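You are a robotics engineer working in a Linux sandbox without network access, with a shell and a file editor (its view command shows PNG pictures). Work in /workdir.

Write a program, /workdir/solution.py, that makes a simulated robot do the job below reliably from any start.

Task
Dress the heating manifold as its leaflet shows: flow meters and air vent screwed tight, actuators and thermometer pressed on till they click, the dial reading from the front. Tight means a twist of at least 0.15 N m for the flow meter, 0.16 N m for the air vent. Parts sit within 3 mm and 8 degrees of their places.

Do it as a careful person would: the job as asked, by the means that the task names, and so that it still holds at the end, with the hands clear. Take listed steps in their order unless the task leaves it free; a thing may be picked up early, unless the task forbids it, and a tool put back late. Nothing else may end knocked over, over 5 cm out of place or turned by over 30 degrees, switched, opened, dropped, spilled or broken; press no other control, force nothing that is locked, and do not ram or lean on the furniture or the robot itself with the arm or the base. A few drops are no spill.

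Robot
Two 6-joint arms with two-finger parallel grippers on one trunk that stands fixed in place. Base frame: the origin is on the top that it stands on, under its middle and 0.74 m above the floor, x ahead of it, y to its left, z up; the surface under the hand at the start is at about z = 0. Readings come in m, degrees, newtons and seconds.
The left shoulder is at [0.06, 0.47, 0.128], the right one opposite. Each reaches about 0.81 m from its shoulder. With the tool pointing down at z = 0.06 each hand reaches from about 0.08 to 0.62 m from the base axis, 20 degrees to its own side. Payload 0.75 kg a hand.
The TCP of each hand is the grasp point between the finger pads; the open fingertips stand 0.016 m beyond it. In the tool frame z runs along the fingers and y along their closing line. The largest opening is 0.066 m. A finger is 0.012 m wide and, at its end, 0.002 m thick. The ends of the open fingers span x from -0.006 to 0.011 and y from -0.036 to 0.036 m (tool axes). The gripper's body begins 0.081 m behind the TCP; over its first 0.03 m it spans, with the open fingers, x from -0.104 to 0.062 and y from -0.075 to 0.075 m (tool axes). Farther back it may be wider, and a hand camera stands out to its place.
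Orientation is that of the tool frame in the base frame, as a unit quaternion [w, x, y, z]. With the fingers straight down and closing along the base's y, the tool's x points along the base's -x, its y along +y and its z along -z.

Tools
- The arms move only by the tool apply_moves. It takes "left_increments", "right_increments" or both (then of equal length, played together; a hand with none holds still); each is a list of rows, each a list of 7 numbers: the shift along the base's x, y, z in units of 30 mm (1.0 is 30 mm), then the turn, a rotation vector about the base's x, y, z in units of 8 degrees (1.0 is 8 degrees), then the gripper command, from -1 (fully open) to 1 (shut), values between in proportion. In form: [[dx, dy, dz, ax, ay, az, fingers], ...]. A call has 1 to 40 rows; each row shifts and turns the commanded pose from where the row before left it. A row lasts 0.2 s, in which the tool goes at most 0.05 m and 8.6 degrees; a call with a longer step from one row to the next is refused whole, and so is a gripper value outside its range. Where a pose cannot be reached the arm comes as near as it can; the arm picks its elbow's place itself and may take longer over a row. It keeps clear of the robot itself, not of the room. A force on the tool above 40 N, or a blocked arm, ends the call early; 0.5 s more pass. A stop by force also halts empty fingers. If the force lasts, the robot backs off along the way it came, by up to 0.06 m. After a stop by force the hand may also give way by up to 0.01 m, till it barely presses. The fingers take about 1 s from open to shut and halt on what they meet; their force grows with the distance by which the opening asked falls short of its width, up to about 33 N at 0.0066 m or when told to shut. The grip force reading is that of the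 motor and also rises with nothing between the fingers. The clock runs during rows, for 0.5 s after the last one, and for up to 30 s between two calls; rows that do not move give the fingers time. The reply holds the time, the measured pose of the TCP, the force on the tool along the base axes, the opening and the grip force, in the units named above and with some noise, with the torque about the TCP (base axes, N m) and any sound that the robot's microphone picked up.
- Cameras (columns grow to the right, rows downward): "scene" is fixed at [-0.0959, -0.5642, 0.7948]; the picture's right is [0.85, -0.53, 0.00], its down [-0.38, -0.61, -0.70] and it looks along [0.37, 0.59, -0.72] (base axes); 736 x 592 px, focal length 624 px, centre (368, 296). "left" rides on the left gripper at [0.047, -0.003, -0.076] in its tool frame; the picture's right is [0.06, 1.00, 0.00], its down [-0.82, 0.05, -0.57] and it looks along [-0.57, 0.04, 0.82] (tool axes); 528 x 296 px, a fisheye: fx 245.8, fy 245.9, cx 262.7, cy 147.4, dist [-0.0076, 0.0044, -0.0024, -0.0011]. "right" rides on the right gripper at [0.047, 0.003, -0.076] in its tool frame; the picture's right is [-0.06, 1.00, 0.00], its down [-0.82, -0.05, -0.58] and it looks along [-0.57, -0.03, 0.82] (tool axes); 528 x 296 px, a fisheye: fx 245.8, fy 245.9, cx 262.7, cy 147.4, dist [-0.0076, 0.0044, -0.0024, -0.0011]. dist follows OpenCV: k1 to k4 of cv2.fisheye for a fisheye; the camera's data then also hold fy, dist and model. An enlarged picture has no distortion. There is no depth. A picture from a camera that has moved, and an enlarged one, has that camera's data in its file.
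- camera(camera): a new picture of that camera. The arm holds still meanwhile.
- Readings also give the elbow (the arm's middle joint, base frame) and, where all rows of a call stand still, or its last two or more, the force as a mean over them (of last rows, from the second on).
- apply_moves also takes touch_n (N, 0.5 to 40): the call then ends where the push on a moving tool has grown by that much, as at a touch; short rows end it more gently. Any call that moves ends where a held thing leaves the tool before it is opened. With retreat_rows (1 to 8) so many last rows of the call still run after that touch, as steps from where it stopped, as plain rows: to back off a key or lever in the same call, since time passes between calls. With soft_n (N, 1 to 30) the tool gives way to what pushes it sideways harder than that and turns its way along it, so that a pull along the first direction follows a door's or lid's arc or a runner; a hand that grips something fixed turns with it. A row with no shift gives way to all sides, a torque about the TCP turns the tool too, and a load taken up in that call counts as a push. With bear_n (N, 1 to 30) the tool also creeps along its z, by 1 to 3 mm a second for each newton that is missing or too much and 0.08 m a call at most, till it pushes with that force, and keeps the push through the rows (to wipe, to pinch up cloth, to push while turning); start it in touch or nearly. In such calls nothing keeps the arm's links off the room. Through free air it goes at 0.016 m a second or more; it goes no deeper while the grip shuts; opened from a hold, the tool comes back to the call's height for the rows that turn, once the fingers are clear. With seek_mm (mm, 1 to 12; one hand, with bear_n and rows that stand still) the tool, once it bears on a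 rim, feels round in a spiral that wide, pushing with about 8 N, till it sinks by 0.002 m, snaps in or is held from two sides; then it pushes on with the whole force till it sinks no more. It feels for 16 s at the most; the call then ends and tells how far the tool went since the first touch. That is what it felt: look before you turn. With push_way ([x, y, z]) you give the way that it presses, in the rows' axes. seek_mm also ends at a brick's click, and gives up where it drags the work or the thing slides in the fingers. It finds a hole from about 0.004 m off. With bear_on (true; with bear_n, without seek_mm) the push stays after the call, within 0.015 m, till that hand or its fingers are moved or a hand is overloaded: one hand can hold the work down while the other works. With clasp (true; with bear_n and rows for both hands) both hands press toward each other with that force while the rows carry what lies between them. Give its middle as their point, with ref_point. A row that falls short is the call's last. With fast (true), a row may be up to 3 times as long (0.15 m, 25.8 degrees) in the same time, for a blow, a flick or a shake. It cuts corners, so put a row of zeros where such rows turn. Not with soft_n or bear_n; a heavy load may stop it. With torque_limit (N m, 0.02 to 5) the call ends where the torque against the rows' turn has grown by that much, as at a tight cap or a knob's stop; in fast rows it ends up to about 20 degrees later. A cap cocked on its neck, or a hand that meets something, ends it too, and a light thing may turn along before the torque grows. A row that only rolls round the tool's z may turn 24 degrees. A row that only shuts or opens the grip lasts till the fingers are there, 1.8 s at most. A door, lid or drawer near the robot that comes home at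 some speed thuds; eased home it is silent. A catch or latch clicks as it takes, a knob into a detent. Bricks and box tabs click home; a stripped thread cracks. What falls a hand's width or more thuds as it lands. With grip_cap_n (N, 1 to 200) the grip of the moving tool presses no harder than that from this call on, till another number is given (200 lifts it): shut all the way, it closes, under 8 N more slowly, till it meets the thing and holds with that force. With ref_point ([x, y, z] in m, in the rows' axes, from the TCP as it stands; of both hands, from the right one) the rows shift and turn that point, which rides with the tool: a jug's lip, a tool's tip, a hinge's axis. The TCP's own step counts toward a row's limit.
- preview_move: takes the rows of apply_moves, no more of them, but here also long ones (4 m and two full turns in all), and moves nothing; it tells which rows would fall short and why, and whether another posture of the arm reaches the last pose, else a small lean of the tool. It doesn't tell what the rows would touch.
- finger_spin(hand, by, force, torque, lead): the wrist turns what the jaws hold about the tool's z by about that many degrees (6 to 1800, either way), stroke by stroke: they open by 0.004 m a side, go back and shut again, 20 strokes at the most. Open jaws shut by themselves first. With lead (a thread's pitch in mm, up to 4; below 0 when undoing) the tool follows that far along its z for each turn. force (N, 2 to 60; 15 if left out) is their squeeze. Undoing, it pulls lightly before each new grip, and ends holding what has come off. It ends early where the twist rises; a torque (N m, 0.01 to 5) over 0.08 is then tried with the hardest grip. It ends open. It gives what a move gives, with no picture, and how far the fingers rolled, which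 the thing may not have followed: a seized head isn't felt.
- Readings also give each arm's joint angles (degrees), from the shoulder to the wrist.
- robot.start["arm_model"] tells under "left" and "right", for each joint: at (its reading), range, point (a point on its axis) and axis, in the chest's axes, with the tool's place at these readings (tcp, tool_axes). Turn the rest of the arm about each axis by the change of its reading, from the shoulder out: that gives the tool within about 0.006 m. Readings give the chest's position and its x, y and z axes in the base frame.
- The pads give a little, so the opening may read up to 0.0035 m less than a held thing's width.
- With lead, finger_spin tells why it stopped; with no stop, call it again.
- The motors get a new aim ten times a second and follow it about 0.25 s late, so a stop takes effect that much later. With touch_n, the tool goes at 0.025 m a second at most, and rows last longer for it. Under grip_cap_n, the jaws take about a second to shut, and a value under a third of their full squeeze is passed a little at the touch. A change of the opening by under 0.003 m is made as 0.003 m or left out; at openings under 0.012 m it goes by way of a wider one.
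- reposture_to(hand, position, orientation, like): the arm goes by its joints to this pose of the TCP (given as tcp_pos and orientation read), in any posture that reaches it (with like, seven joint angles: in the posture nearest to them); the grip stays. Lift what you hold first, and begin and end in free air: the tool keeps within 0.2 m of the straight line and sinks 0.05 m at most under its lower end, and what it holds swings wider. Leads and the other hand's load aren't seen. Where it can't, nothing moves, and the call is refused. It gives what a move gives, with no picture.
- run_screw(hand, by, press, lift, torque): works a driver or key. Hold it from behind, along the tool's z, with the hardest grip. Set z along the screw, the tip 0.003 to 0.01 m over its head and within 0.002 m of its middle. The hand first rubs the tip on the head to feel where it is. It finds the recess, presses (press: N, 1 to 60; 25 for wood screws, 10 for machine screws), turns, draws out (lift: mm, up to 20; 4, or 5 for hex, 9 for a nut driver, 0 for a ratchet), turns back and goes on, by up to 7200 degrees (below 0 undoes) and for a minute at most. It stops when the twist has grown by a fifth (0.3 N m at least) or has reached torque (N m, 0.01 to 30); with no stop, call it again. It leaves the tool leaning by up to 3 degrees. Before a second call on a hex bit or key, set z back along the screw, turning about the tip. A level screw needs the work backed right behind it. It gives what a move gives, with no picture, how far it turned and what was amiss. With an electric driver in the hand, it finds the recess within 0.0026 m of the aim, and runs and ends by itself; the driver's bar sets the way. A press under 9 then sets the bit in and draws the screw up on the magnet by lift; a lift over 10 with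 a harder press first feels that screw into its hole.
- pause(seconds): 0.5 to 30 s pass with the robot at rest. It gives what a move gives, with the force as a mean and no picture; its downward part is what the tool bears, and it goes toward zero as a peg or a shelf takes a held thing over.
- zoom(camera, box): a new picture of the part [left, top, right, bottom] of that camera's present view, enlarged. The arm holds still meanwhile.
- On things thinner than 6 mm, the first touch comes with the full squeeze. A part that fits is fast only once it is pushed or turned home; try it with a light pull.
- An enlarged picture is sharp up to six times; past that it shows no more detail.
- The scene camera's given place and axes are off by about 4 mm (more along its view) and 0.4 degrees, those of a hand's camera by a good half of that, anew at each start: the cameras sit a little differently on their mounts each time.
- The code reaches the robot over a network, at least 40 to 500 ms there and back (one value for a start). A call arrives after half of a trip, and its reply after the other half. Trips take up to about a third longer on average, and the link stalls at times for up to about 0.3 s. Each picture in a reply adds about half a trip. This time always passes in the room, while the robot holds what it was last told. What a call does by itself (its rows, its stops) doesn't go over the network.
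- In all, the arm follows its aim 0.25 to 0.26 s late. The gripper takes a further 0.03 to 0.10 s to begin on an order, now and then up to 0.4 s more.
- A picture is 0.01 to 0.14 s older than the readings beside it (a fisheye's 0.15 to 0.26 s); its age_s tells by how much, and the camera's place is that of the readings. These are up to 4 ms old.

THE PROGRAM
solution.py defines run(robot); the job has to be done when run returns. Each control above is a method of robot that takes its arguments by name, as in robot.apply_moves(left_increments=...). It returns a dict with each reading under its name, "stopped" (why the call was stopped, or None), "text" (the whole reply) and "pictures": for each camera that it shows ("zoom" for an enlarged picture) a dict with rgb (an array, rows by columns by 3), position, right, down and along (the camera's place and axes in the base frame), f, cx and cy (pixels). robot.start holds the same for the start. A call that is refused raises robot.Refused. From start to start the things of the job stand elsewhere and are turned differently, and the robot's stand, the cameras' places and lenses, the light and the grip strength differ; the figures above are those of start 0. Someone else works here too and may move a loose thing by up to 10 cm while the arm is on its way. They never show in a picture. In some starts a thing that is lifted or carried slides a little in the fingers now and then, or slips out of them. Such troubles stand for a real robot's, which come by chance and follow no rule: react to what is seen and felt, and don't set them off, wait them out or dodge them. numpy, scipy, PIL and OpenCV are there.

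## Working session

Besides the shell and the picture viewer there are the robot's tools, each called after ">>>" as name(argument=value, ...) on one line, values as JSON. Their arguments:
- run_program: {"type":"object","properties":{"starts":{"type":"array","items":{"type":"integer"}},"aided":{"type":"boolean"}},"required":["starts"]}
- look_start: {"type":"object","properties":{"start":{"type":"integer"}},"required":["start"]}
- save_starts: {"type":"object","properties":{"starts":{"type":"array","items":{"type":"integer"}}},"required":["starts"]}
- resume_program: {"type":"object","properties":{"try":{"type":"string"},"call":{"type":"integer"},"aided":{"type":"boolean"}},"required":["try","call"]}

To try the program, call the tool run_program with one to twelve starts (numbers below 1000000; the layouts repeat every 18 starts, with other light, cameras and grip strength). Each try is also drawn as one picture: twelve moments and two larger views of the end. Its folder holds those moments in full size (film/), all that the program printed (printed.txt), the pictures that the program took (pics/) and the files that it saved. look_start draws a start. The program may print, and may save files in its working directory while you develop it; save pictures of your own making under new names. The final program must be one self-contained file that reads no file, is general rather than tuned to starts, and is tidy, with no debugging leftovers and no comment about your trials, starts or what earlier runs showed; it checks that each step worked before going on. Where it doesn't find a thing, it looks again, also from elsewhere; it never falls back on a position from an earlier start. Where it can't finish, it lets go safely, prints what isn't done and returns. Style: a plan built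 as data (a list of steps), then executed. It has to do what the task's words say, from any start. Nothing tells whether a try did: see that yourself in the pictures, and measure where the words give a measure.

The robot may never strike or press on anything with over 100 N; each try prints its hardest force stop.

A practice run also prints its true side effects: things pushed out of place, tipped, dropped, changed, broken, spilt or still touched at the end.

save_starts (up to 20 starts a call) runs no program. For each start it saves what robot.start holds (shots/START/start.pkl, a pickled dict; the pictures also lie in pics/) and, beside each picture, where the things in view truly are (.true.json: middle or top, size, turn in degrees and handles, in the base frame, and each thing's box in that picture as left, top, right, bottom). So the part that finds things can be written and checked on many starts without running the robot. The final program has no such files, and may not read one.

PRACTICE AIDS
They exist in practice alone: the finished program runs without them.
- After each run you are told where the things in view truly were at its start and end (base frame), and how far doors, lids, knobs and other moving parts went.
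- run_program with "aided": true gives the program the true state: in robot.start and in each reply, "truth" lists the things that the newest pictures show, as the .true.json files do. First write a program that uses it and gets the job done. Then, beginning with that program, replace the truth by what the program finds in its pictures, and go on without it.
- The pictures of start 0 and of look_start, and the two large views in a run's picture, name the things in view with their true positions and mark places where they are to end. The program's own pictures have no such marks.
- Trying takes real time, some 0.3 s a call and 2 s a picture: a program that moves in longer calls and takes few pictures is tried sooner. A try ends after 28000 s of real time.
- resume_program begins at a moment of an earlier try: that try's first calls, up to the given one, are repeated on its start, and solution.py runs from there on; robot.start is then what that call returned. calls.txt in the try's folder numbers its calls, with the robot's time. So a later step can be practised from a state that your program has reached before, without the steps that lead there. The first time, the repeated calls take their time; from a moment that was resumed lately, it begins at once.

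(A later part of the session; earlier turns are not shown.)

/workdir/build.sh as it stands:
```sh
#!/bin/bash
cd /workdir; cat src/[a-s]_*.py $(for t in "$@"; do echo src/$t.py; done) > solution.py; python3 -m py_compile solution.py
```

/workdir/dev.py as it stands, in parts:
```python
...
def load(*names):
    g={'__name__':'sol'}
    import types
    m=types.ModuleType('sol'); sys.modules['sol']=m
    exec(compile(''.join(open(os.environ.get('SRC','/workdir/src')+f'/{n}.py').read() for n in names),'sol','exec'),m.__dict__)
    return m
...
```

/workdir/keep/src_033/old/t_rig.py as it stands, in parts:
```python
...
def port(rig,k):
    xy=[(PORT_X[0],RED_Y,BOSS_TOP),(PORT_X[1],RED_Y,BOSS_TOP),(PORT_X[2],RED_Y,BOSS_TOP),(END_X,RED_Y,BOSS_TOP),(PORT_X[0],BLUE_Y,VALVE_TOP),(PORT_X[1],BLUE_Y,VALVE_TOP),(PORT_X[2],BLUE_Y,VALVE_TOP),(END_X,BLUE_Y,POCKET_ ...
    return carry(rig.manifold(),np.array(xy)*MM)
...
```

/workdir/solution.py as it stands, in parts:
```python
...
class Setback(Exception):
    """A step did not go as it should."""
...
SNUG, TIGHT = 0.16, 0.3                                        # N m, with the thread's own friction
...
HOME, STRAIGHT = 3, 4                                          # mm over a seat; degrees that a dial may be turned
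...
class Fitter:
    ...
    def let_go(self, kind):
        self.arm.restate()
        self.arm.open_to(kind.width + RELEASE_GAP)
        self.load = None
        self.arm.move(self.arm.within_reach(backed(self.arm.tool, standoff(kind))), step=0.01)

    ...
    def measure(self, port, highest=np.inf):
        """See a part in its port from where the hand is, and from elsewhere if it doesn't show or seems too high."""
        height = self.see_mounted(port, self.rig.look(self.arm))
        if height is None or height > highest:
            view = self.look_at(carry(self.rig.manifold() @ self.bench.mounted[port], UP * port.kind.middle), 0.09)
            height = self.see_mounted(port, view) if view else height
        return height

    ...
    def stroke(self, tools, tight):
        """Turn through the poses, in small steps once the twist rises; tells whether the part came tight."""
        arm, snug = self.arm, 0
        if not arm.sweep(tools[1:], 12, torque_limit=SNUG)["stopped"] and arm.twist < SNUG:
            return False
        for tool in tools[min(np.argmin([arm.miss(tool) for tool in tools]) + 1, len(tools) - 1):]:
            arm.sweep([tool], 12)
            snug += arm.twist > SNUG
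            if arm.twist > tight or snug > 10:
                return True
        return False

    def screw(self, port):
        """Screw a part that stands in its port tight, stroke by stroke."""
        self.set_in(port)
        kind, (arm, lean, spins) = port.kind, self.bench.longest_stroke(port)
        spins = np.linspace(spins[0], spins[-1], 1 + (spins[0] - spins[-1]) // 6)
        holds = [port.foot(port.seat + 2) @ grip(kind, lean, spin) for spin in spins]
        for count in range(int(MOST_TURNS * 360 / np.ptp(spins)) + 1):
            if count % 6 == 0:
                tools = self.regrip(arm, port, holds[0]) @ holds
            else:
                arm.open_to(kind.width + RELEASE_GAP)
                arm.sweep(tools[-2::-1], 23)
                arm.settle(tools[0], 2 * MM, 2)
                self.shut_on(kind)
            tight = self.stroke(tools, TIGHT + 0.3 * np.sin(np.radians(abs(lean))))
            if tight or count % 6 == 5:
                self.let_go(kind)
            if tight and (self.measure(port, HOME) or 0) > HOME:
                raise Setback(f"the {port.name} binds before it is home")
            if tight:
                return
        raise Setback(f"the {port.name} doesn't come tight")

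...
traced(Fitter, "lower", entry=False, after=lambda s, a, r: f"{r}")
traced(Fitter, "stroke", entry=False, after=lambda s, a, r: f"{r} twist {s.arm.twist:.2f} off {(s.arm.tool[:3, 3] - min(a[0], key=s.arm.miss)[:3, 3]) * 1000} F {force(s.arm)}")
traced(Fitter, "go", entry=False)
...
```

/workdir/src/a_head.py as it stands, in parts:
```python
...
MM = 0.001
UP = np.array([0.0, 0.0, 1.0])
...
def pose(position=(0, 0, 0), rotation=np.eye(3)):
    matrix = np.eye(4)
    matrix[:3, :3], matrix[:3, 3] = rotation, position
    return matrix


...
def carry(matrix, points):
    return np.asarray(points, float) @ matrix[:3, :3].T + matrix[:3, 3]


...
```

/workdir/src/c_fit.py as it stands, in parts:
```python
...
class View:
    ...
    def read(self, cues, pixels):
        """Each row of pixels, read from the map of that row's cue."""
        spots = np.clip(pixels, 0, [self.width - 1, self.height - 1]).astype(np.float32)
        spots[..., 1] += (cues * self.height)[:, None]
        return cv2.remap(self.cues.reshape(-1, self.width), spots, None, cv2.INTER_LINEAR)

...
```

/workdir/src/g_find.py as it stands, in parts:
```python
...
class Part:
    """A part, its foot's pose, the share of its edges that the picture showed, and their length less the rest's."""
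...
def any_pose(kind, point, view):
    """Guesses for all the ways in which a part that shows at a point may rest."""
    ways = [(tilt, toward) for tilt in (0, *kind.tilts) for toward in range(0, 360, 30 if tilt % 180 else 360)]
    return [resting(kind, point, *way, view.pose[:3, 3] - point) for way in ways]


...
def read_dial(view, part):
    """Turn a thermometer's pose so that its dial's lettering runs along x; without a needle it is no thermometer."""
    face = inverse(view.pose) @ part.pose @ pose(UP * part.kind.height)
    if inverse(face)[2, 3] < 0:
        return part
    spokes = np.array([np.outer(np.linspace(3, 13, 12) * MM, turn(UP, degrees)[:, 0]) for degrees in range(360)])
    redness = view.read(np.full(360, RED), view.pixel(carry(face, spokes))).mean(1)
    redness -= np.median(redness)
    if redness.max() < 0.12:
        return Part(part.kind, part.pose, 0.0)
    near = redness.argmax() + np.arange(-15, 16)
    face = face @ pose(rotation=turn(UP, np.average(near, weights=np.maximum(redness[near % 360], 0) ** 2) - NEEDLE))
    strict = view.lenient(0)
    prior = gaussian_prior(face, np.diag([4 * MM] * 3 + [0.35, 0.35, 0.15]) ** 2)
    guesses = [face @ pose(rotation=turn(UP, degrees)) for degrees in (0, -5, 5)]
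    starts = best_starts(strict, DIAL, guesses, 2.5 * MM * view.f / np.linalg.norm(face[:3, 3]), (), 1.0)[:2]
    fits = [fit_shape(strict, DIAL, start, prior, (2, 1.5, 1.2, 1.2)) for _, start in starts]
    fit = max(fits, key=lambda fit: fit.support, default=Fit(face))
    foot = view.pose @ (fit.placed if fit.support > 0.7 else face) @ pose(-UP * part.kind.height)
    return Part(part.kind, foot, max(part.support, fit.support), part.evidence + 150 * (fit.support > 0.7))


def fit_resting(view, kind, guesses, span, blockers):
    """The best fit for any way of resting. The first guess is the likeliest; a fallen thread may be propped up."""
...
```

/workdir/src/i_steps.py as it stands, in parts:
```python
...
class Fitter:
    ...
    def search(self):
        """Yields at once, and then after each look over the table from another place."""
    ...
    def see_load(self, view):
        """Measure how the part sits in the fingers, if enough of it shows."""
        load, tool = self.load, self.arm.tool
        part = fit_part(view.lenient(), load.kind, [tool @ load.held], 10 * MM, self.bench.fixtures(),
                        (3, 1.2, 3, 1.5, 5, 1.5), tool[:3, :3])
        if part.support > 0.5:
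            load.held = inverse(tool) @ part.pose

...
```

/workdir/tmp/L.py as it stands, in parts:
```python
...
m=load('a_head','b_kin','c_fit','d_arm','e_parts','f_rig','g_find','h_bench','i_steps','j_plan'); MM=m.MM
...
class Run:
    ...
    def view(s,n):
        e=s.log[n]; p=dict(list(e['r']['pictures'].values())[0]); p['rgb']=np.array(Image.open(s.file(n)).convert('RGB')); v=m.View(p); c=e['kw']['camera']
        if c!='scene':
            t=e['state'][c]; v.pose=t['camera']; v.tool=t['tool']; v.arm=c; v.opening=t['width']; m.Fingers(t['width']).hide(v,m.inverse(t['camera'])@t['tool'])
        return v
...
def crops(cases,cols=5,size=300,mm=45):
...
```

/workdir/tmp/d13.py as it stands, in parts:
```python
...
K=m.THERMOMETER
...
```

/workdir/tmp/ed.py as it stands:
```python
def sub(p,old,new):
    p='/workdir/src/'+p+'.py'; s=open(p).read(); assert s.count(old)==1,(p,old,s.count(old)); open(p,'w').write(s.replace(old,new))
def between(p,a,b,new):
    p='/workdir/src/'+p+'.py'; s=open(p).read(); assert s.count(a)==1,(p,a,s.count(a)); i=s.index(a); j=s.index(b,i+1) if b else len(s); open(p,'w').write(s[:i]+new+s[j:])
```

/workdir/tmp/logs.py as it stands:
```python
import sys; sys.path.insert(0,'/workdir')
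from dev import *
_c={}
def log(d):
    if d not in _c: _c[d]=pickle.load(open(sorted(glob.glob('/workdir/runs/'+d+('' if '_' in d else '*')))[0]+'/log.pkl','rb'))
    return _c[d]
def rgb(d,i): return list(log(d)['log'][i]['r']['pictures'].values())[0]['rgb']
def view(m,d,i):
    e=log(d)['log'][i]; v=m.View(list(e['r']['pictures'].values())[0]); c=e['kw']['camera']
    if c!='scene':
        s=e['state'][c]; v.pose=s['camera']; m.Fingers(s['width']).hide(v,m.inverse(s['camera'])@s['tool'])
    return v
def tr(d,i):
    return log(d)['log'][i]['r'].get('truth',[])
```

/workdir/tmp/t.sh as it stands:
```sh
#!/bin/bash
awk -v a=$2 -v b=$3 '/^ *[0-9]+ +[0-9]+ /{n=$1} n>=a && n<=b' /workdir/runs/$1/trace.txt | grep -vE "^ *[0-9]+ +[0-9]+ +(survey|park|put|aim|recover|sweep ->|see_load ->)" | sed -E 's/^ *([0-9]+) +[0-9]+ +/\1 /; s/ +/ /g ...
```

View /workdir/tmp/o.png

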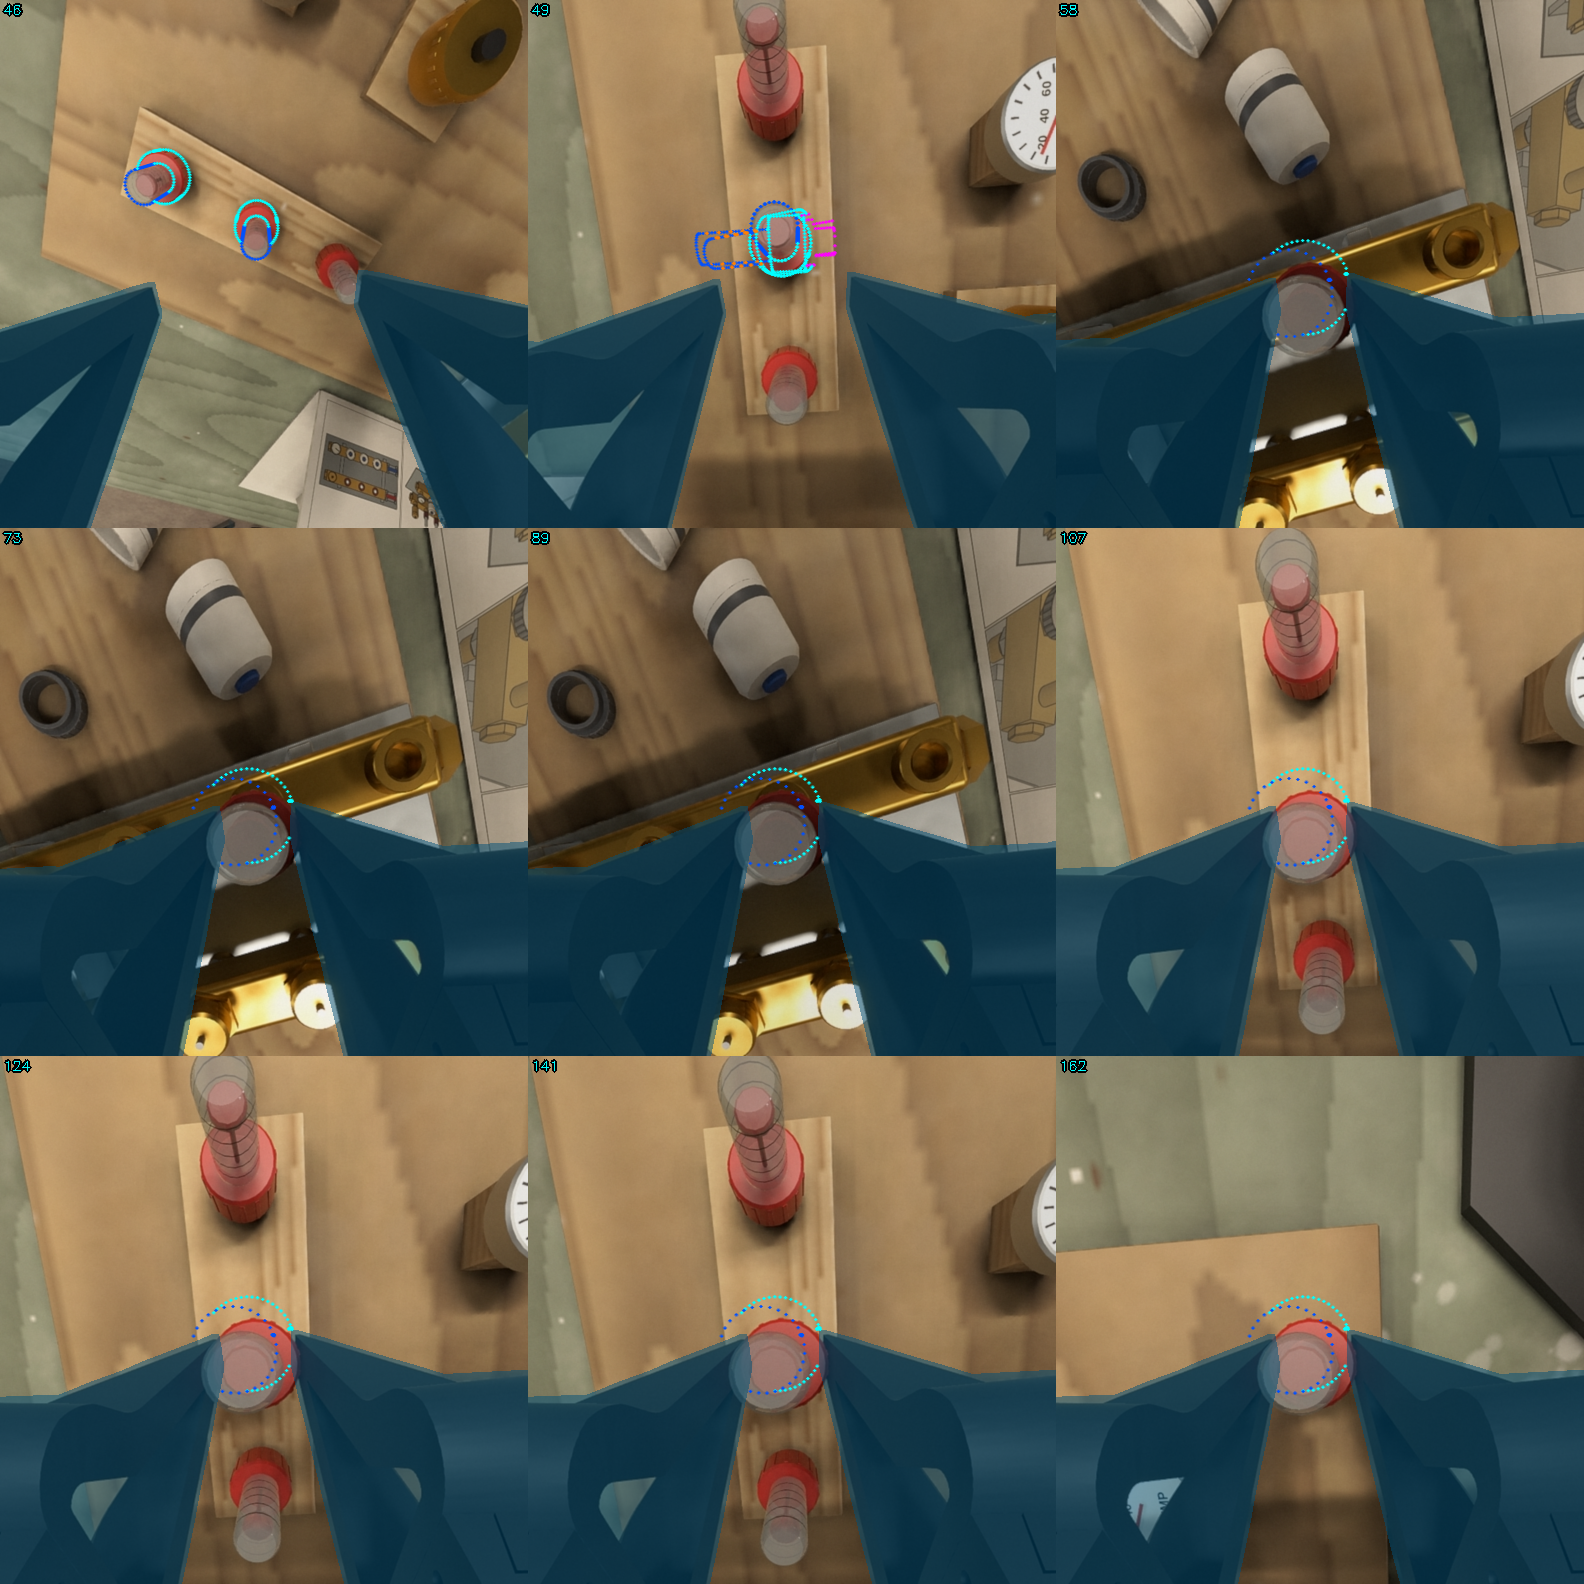

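```bash
cd /workdir/tmp && export OMP_NUM_THREADS=1; cat > s1.py <<'E'
import re,glob,collections,sys
import numpy as np
np.set_printoptions(suppress=True,precision=1,linewidth=200)
D=collections.defaultdict(list)
for f in sorted(glob.glob('/workdir/runs/029_start*/trace.txt')+glob.glob('/workdir/runs/03[3-9]_start*/trace.txt')):
    L=open(f).read().split('\n'); s=f.split('/')[3].replace('_start',':')
    for a,b in zip(L,L[1:]):
        if 'see_load ->' in b and ' fit <' in a:
            k=re.search('<(.*?) \[',a)[1].split()[-1]; sup=float(re.search('sup (\S+)',a)[1]); ev=float(re.search('ev (\S+)',a)[1]); mv=np.array(a.split('moved [')[1][:-1].split(),float)
            e=re.search(r'err \[(.*?)\]',a); e=np.array(e[1].split(),float) if e else None
            D[k].append((sup,ev,np.linalg.norm(mv),s,a.split()[0],mv,e))
for k,v in D.items():
    a=np.array([x[:3] for x in v]); print(k,len(v),'ev pct',np.percentile(a[:,1],[2,10,50]),'moved pct',np.percentile(a[:,2],[50,90,98]),'none',(a[:,0]==0).sum())
    for x in sorted(v,key=lambda x:x[1]):
        if x[0]>0 and (x[1]<50 or x[2]>4): print('    %.2f ev %3.0f'%x[:2],x[3],x[4],x[5],x[6])
E
python3 s1.py
```

```text
meter 197 ev pct [  0.  244.6 297. ] moved pct [0.2 1.1 2. ] none 8
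    0.55 ev   2 033:93 58 [0.7 5.6 0.9] None
    0.90 ev 308 029:48 109 [ 1.  -0.9 -4.4] [1.6 0.7 1. ]
vent 54 ev pct [118.  124.  138.5] moved pct [0.2 1.  1.6] none 0
ring 179 ev pct [ 76.8 120.8 172. ] moved pct [0.3 1.1 2.5] none 1
    0.61 ev  41 033:104 307 [-0.1  1.  -2. ] None
    0.90 ev 209 029:51 414 [ 0.2  0.5 -4.3] [ 4.6 -1.1  0. ]
actuator 158 ev pct [  0.  242.8 317. ] moved pct [0.6 2.8 5.2] none 6
    0.51 ev   7 029:36 472 [-0.4 -0.1 -0.3] [3.3 2.  0.5]
    0.55 ev  29 029:36 470 [ 1.4  1.6 -2.9] [3.2 1.4 1. ]
    0.62 ev  90 029:53 467 [-3.4 -2.4  0.1] [2.4 2.5 0. ]
    0.64 ev  94 029:53 445 [ 0.1  0.7 -5. ] [1.8 1.  0.2]
    0.83 ev 261 033:91 368 [-0.9  1.4 -4.9] None
    0.86 ev 280 029:53 424 [-1.6  1.6 -4.7] [ 0.9  1.1 -1. ]
    0.89 ev 307 033:103 387 [ 3.6  3.2 -2.4] None
    0.91 ev 327 033:99 378 [-1.   2.9 -5.3] None
    0.92 ev 337 029:39 390 [ 0.9  1.2 -4.6] [-1.1  3.5 -0.6]
    0.94 ev 351 033:92 419 [-0.2  1.7 -4.1] None
thermometer 39 ev pct [187.7 226.4 282. ] moved pct [0.8 1.9 2.1] none 0/workdir/tmp/s1.py:9: SyntaxWarning: invalid escape sequence '\['
  k=re.search('<(.*?) \[',a)[1].split()[-1]; sup=float(re.search('sup (\S+)',a)[1]); ev=float(re.search('ev (\S+)',a)[1]); mv=np.array(a.split('moved [')[1][:-1].split(),float)
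/workdir/tmp/s1.py:9: SyntaxWarning: invalid escape sequence '\S'
  k=re.search('<(.*?) \[',a)[1].split()[-1]; sup=float(re.search('sup (\S+)',a)[1]); ev=float(re.search('ev (\S+)',a)[1]); mv=np.array(a.split('moved [')[1][:-1].split(),float)
/workdir/tmp/s1.py:9: SyntaxWarning: invalid escape sequence '\S'
  k=re.search('<(.*?) \[',a)[1].split()[-1]; sup=float(re.search('sup (\S+)',a)[1]); ev=float(re.search('ev (\S+)',a)[1]); mv=np.array(a.split('moved [')[1][:-1].split(),float)
```

```bash
cd /workdir/tmp && export OMP_NUM_THREADS=1; for s in 92 93 104 107; do echo "== $s"; grep -B12 -A8 "isn't where it was" ../runs/033_start$s/trace.txt | grep -E "take|SETBACK|<" | grep -v "sup 0.00" | sed -E 's/ +/ /g' | cut -c1-120 | head -9; done; grep -H "fit <actuator.*sup 0.00" -A1 ../runs/029*/trace.txt ../runs/033*/trace.txt | grep see_load | sed -E 's/ +/ /g' | cut -c1-130
```

```text
== 92
 338 886 inspect (<adapter ring [180.7 362.1 15. ] tilt 19 sup 0.82 ev 187 >)
 <actuator [380. 272.2 36.2] tilt 0 sup 0.85 ev 342 >
 <actuator [372. 376.2 30.3] tilt 91 sup 0.94 ev 227 >
 <adapter ring [179.3 363.4 14.2] tilt 19 sup 0.74 ev 150 >
 341 893 take (left, <adapter ring [179.3 363.4 14.2] tilt 19 sup 0.74 ev 150 >, [-3.1 5.3 17.8]/164)
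 344 906 SETBACK in take the adapter ring isn't where it was
 345 909 inspect (<adapter ring [179.3 363.4 14.2] tilt 19 sup 0.74 ev 150 >)
 <adapter ring [103.2 300.5 9. ] tilt 1 sup 0.81 ev 165 >
 348 917 take (left, <adapter ring [103.2 300.5 9. ] tilt 1 sup 0.81 ev 165 >, [ 0.8 -0.2 20.1]/156)
== 93
 411 976 inspect (<adapter ring [274.1 196.5 16.6] tilt 2 sup 0.81 ev 187 >)
 <actuator [367.7 275.1 30.1] tilt 90 sup 0.97 ev 294 >
 <adapter ring [273.3 197.6 16.8] tilt 2 sup 0.86 ev 226 >
 414 984 take (left, <adapter ring [273.3 197.6 16.8] tilt 2 sup 0.86 ev 226 >, [ 0. 2.1 19. ]/172)
 <adapter ring [249.4 285.8 17.5] tilt 0 sup 0.87 ev 190 >
 417 1004 SETBACK in take the adapter ring isn't where it was
 418 1008 inspect (<adapter ring [273.3 197.6 16.8] tilt 2 sup 0.86 ev 226 >)
 <actuator [368.1 275.3 30.2] tilt 90 sup 0.95 ev 339 >
 <actuator [381.9 393.6 30.4] tilt 91 sup 0.97 ev 325 >
== 104
 437 1059 inspect (<thermometer [ 271.3 -349.8 31.2] tilt 33 sup 0.76 ev 213 >)
 <thermometer [ 270.4 -341.9 31.5] tilt 31 sup 0.76 ev 136 >
 441 1068 take (right, <thermometer [ 270.4 -341.9 31.5] tilt 31 sup 0.76 ev 136 >, [-0.3 -0.5 38.7]/164)
 444 1084 fit <thermometer [ 267.4 -343.6 39.1] tilt 29 sup 0.57 ev 26 > moved [-3. -1.7 7.6]
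 444 1084 fit <thermometer [ 266.8 -344.4 37.9] tilt 1 sup 0.99 ev 122 > moved [-3.1 -1.2 -0.1]
 <thermometer [ 266.8 -344.4 37.9] tilt 1 sup 0.99 ev 120 >
 444 1084 SETBACK in take the thermometer isn't where it was
 445 1089 inspect (<thermometer [ 266.8 -344.4 37.9] tilt 1 sup 0.99 ev 120 >)
 <thermometer [ 266.8 -344.6 42. ] tilt 10 sup 1.00 ev 115 >
== 107
 322 922 inspect (<adapter ring [192. 110.5 20.7] tilt 26 sup 0.92 ev 219 >)
 <adapter ring [190.6 111.9 15.6] tilt 23 sup 0.84 ev 208 >
 325 927 take (left, <adapter ring [190.6 111.9 15.6] tilt 23 sup 0.84 ev 208 >, [-6.1 0. 17.8]/164)
 <adapter ring [139.5 155.9 9.7] tilt 1 sup 0.82 ev 195 >
 328 943 SETBACK in take the adapter ring isn't where it was
 329 949 inspect (<adapter ring [190.6 111.9 15.6] tilt 23 sup 0.84 ev 208 >)
 <actuator [375.5 215.4 30.1] tilt 90 sup 0.94 ev 310 >
 <adapter ring [140.7 157.1 10.1] tilt 1 sup 0.82 ev 200 >
 332 954 take (left, <adapter ring [140.7 157.1 10.1] tilt 1 sup 0.82 ev 200 >, [-1.8 -1. 19. ]/172)
../runs/029_start36/trace.txt- 461 1265 see_load -> held [ 8. 0.7 35.9] axis [ -8.1 0.1 -56.7]
../runs/029_start51/trace.txt- 504 1287 see_load -> held [ 3.3 0.1 35.9] axis [ 0.1 0. -57.3]
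../runs/029_start51/trace.txt- 506 1289 see_load -> held [ 3.3 0.1 35.9] axis [ 0.1 0. -57.3]
../runs/029_start51/trace.txt- 508 1292 see_load -> held [ 3.3 0.1 35.9] axis [ 0.1 0. -57.3]
../runs/029_start51/trace.txt- 510 1294 see_load -> held [ 3.3 0.1 35.9] axis [ 0.1 0. -57.3]
../runs/029_start53/trace.txt- 443 1094 see_load -> held [ 2.5 -0.7 34.9] axis [ 0.1 0.2 -57.3]
```

```bash
cd /workdir/tmp && export OMP_NUM_THREADS=1; python3 - <<'E'
from ed import *
sub('i_steps','        if part.support > 0.5:\n            load.held','        if part.evidence > load.kind.least_evidence / 2:\n            load.held')
E
./t.sh 033_start104 444 471 130 | grep -v "sup 0.00" | head -40; python3 - <<'E'
from L import *
R=Run('033_start104'); ns=[n for n,e in R.log.items() if e['r']['pictures'] and (n>437 or 28<n<42) and any('thermo' in f['kind'] for f in e.get('fits',[]))]; print(ns)
crops([('033_start104',n,'thermo') for n in ns[:8]],4,350,45)
E
```

```text
444 fit <thermometer [267.4 -343.6 39.1] tilt 29 sup 0.57 ev 26 > moved [-3. -1.7 7.6]
444 fit <thermometer [266.8 -344.4 37.9] tilt 1 sup 0.99 ev 122 > moved [-3.1 -1.2 -0.1]
444 observe -> 
 <thermometer [266.8 -344.4 37.9] tilt 1 sup 0.99 ev 120 >
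444 SETBACK in take the thermometer isn't where it was
445 inspect (<thermometer [266.8 -344.4 37.9] tilt 1 sup 0.99 ev 120 >)
448 observe -> 
 <thermometer [266.8 -344.6 42. ] tilt 10 sup 1.00 ev 115 >
448 plan_move -> right lean 16 to [262.1 -137.2 99.5]/0 port
448 take (right, <thermometer [266.8 -344.6 42. ] tilt 10 sup 1.00 ev 115 >, [-0.5 0.3 38.7]/164)
451 fit <thermometer [267.3 -344.1 37.9] tilt 0 sup 1.00 ev 316 > moved [0.4 0.5 -4.1]
451 fit <thermometer [267.4 -344. 37.7] tilt 0 sup 1.00 ev 329 > moved [-0.5 -1. -0.3]
455 shut_on -> 39.1 [267.5 -343.8 51.4]/164
458 fit <thermometer [262.4 -136.3 147.7] tilt 0 sup 0.99 ev 306 > moved [0.6 0.7 -1.2]
458 learn -> sup 0.89 n 386 
461 sink -> True off [0.4 1.1 -0.5] F [2.1 3.2 5.7]
462 sink -> True off [0.3 1.2 0.3] F [1.5 2.1 6. ]
462 lower -> True
465 !! heard: snap
465 push_home -> True off [-0.4 0.1 -8.9] F [7.6 11.9 16. ]
465 entered -> True foot [0.7 -0.8 -8.5]
469 learn -> sup 0.91 n 334 
469 fit <thermometer [262.1 -137.1 116.1] tilt 0 sup 0.99 ev 299 > moved [0.4 0.6 -0.2]
469 see_mounted -> thermometer -0.228 above seat, spin 1.3
469 ===== done real 153 s cpu 30 s
469 ===== press home the thermometer
469 ===== done real 0 s cpu 0 s
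469 ===== let go
470 ===== done real 1 s cpu 0 s
470 ===== draw the hands clear
471 ===== done real 3 s cpu 0 s
[32, 35, 441, 444, 448, 451, 458, 469]
```

View /workdir/tmp/o.png

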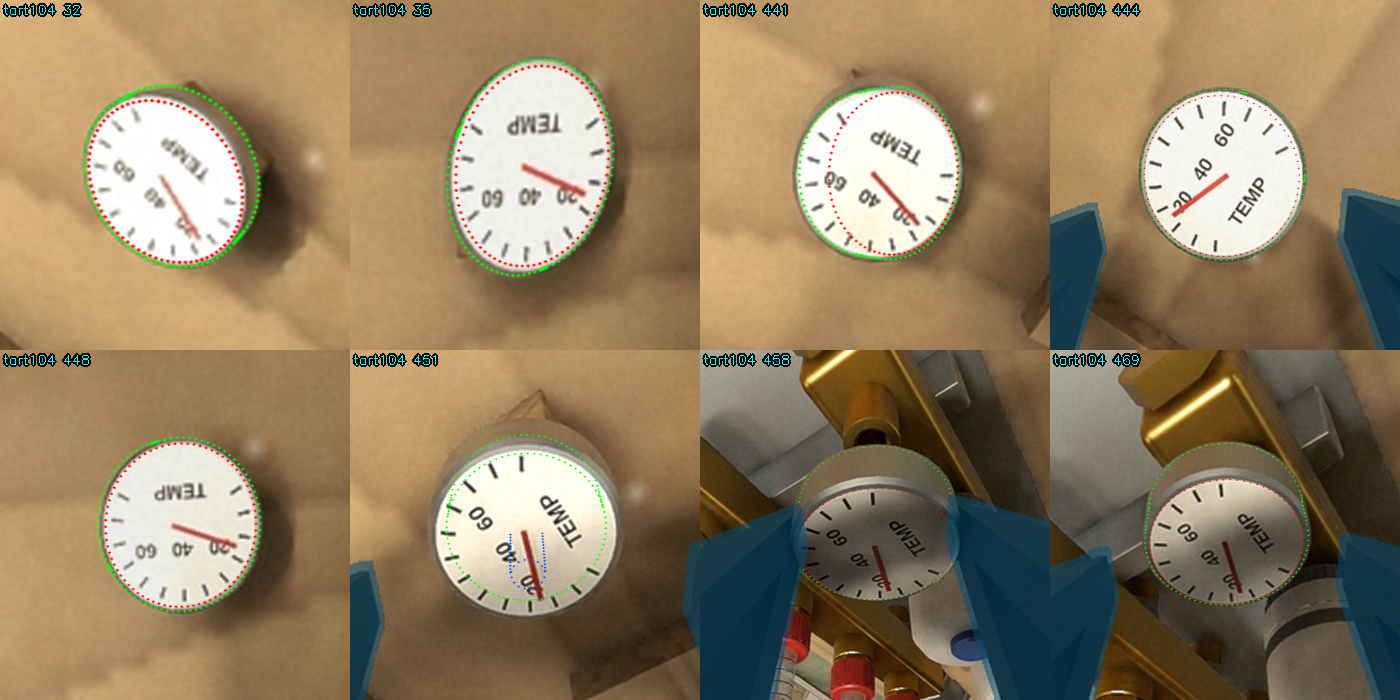

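```bash
cd /workdir/tmp && export OMP_NUM_THREADS=1; python3 - <<'E'
from ed import *
sub('g_find','''    foot = view.pose @ (fit.placed if fit.support > 0.7 else face) @ pose(-UP * part.kind.height)
    return Part(part.kind, foot, max(part.support, fit.support), part.evidence + 150 * (fit.support > 0.7))
''','''    if fit.support > 0.7:
        face, part = fit.placed, replace(part, support=fit.support, evidence=part.evidence + 600 * (fit.support - 0.55))
    return replace(part, pose=view.pose @ face @ pose(-UP * part.kind.height))
''')
E
timeout 300 python3 d13.py; python3 - <<'E'
from L import *
R=Run('033_start104'); K=m.THERMOMETER
for n in (32,35,441,444,448):
    v=R.view(n); fx=[(m.MANIFOLD,R.log[n]['manifold'])]; f=[f for f in R.log[n]['fits'] if 'thermo' in f['kind']][-1]
    p=m.fit_resting(v,K,m.any_pose(K,m.carry(f['pose'],m.UP*K.middle),v),17*MM,fx); print(n,p.middle*1000,round(p.tilt),round(p.support,2),round(p.evidence))
E
```

```text
standing 37.0 39 median ev/err/dtilt [310.1   5.4   1.7]
[[  0.  370.9   9.8  23.8   0.3   0. ]
 [  0.   95.1  12.6  45.9   0.3   4. ]]
lying 7.0 8 median ev/err/dtilt [258.4   6.1   0.9]
[[ 0.   0.  11.2 51.   0.1 51. ]]
32 [ 266.8 -344.    42. ] 2 0.89 355
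35 [ 268.6 -344.2   38.5] 1 1.0 265
441 [ 267.1 -343.9   39.2] 2 1.0 249
444 [ 266.8 -344.4   38. ] 1 0.99 228
448 [ 266.8 -344.6   42. ] 10 1.0 234
```

```bash
cd /workdir && ./build.sh && awk 'length>120{print NR": "length}' solution.py; python3 - <<'E'
import ast,re,collections
src=open('solution.py').read(); t=ast.parse(src)
uses=collections.Counter()
for n in ast.walk(t):
    if isinstance(n,ast.Name) and isinstance(n.ctx,ast.Load): uses[n.id]+=1
    if isinstance(n,ast.Attribute) and isinstance(n.ctx,ast.Load): uses[n.attr]+=1
defs=set()
for n in ast.walk(t):
    if isinstance(n,(ast.FunctionDef,ast.ClassDef)): defs.add(n.name)
    if isinstance(n,ast.Name) and isinstance(n.ctx,ast.Store): defs.add(n.id)
    if isinstance(n,ast.Attribute) and isinstance(n.ctx,ast.Store): defs.add(n.attr)
    if isinstance(n,ast.alias): defs.add(n.asname or n.name)
print('unused:',[d for d in defs if not uses[d] and not d.startswith('_')])
for f in ast.walk(t):
    if isinstance(f,ast.FunctionDef):
        loads={n.id for n in ast.walk(f) if isinstance(n,ast.Name) and isinstance(n.ctx,ast.Load)}
        st={n.id for n in ast.walk(f) if isinstance(n,ast.Name) and isinstance(n.ctx,ast.Store)}|{a.arg for a in f.args.args}
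        u=[s for s in st-loads if s not in('_','self')]
        if u: print(f.name,u)
print(len(src.split('\n')),'lines')
E
grep -n -i -E "trial|debug|truth|open\(|pickle|earlier|start [0-9]|todo" solution.py; grep -n "print(" solution.py
```

```text
unused: []
outline ['blockers']
1898 lines
1090:        trials = [[part.pose, *any_pose(kind, part.middle, view)] for part in expected if part.kind is kind]
1091:        trials += [any_pose(kind, patch, view) for patch in patches if in_plain_view(view, patch, blockers)][:8]
1092:        for guesses in trials:
1880:            print(f"{step.name}: {setback}")
1897:    print("Not done: " + "; ".join(step.name for step in undone) if undone else "The manifold is dressed.")
```

View /workdir/runs/033_start93/film.png

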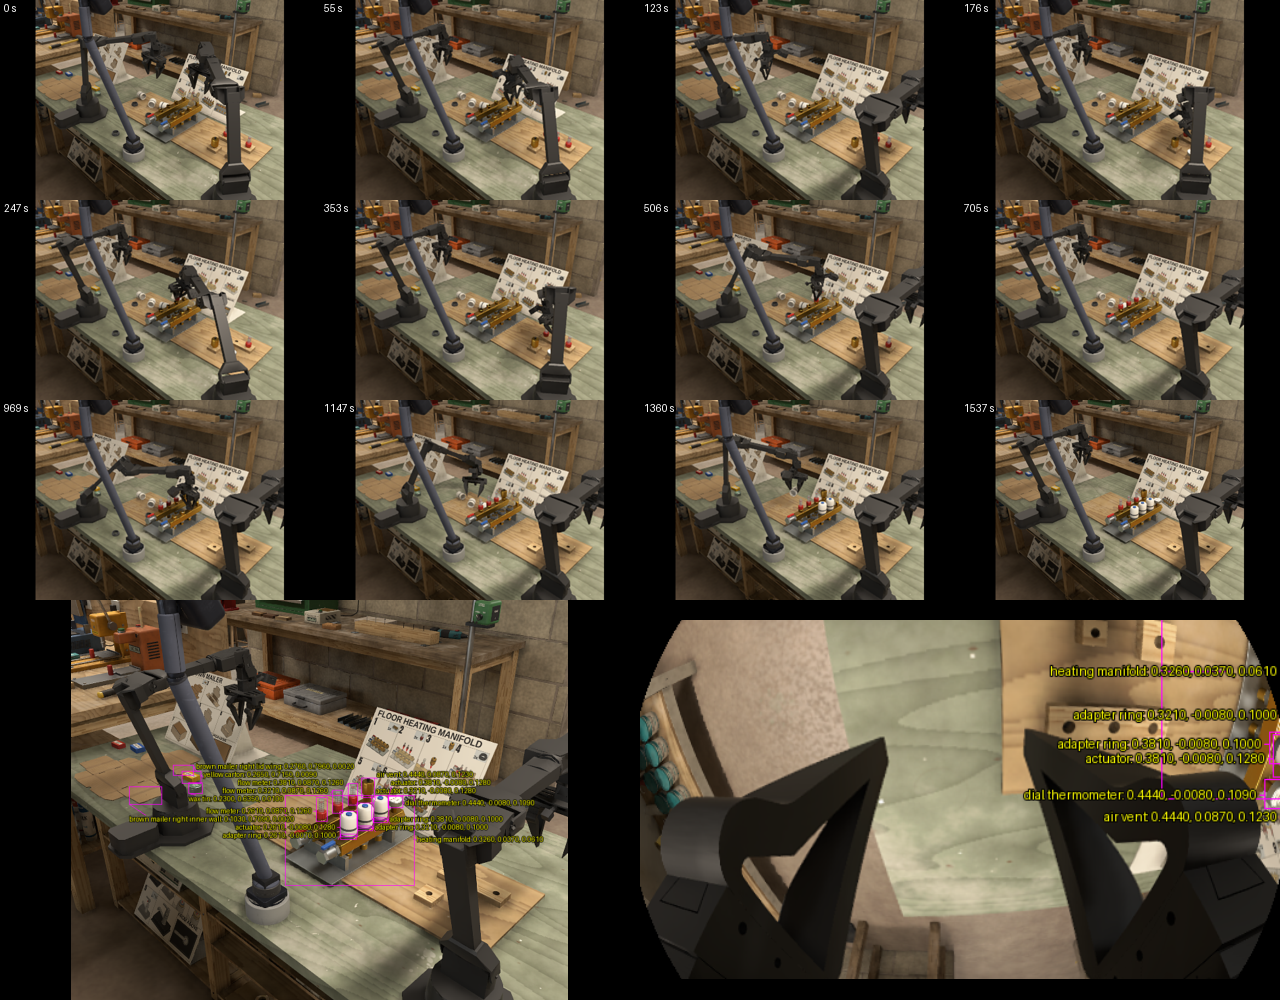

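```bash
cd /workdir && ls runs/033_start93 && sed -n '213,216p' runs/033_start93/calls.txt | cut -c1-300; grep -c snap runs/033_start93/calls.txt; grep -E "stroke -> True" -B3 runs/033_start107/trace.txt | sed -E 's/ +/ /g' | cut -c1-120 | head -20
```

```text
calls.txt
film
film.png
log.pkl
pics
printed.txt
solution.py
trace.txt
213 505.9 s apply_moves
214 506.8 s reposture_to
215 508.1 s apply_moves
216 509.1 s reposture_to
0
 92 297 !! stopped in row 16 (left hand): the torque grew by the amount asked
 93 298 sweep -> n 51 roll 7 twist 0.00 miss 146.9
 94 299 sweep -> n 1 roll 13 twist 0.31 miss 1.9
 94 299 stroke -> True twist 0.31 off [ 0. -0.1 -0. ] F [-5.5 6.4 -6.3]
--
 185 588 sweep -> n 1 roll -50 twist 0.26 miss 1.7
 186 590 sweep -> n 1 roll -44 twist 0.32 miss 2.1
 187 592 sweep -> n 1 roll -38 twist 0.42 miss 2.5
 187 592 stroke -> True twist 0.42 off [-0.4 -0.2 -0.3] F [15.1 19.1 1.2]
--
 238 717 !! stopped in row 15 (right hand): the torque grew by the amount asked
 239 718 sweep -> n 51 roll 6 twist -0.03 miss 148.5
 240 719 sweep -> n 1 roll 12 twist 0.43 miss 2.5
 240 719 stroke -> True twist 0.43 off [-0.6 -0.4 -1.7] F [4.6 6.3 0.5]
--
 291 856 !! stopped in row 18 (right hand): the torque grew by the amount asked
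 292 857 sweep -> n 51 roll 49 twist -0.02 miss 111.1
 293 858 sweep -> n 1 roll 54 twist 0.33 miss 2.3
 293 858 stroke -> True twist 0.33 off [ 0.3 -0.2 -1.8] F [6. 6.6 2.2]
```

```bash
cd /workdir/tmp && export OMP_NUM_THREADS=1; python3 - <<'E'
from ed import *
sub('g_find','''        trials = [[part.pose,''','''        places = [[part.pose,''')
sub('g_find','''        trials += [''','''        places += [''')
sub('g_find','''for guesses in trials:''','''for guesses in places:''')
sub('i_steps','''in small steps once the twist rises; tells whether the part came tight."""''','''in small steps once the twist rises; gives the twist once the part is tight."""''')
sub('i_steps','''and arm.twist < SNUG:
            return False
''','''and arm.twist < SNUG:
            return None
''')
sub('i_steps','''            if arm.twist > tight or snug > 10:
                return True
        return False
''','''            if arm.twist > tight or snug > 10:
                return arm.twist
        return None
''')
sub('i_steps','''            tight = self.stroke(tools, TIGHT + 0.3 * np.sin(np.radians(abs(lean))))
            if tight or count % 6 == 5:
                self.let_go(kind)
            if tight and (self.measure(port, HOME) or 0) > HOME:
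                raise Setback(f"the {port.name} binds before it is home")
            if tight:
                return
''','''            twist = self.stroke(tools, TIGHT + 0.3 * np.sin(np.radians(abs(lean))))
            if twist or count % 6 == 5:
                self.let_go(kind)
            if twist:
                if (self.measure(port, HOME) or 0) > HOME:
                    raise Setback(f"the {port.name} binds before it is home")
                print(f"The {port.name} is tight at {twist:.2f} N m.")
                return
''')
sub('t_log','''f"{r} twist {s.arm.twist''','''f"{bool(r)} twist {s.arm.twist''')
E
timeout 200 python3 fake.py 0 | cut -c1-200; cd ..; ./build.sh && awk 'length>120{print NR": "length}' solution.py; tail -5 solution.py; cp -r src keep/src_034; cp solution.py keep/solution_034.py
```

```text
0: 18s flo3:r16 (l0 310) flo2:r16 (l0 310) flo1:r16 (l0 310) airt:r24 (l16 90) ada3:l16 ada2:l8 ada1:l24 act3:l16 act2:l8 act1:l48>up act1:l0 ther:r0
     The flow meter 3 is tight at 1.00 N m.
     The flow meter 2 is tight at 1.00 N m.
     The flow meter 1 is tight at 1.00 N m.
     The air vent is tight at 1.00 N m.
    fitter = Fitter(robot)
    undone = execute(fitter, preparation(fitter))
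    undone += leaflet(fitter) if undone else execute(fitter, leaflet(fitter))
    undone += execute(fitter, ending(fitter))
    print("Not done: " + "; ".join(step.name for step in undone) if undone else "The manifold is dressed.")
```

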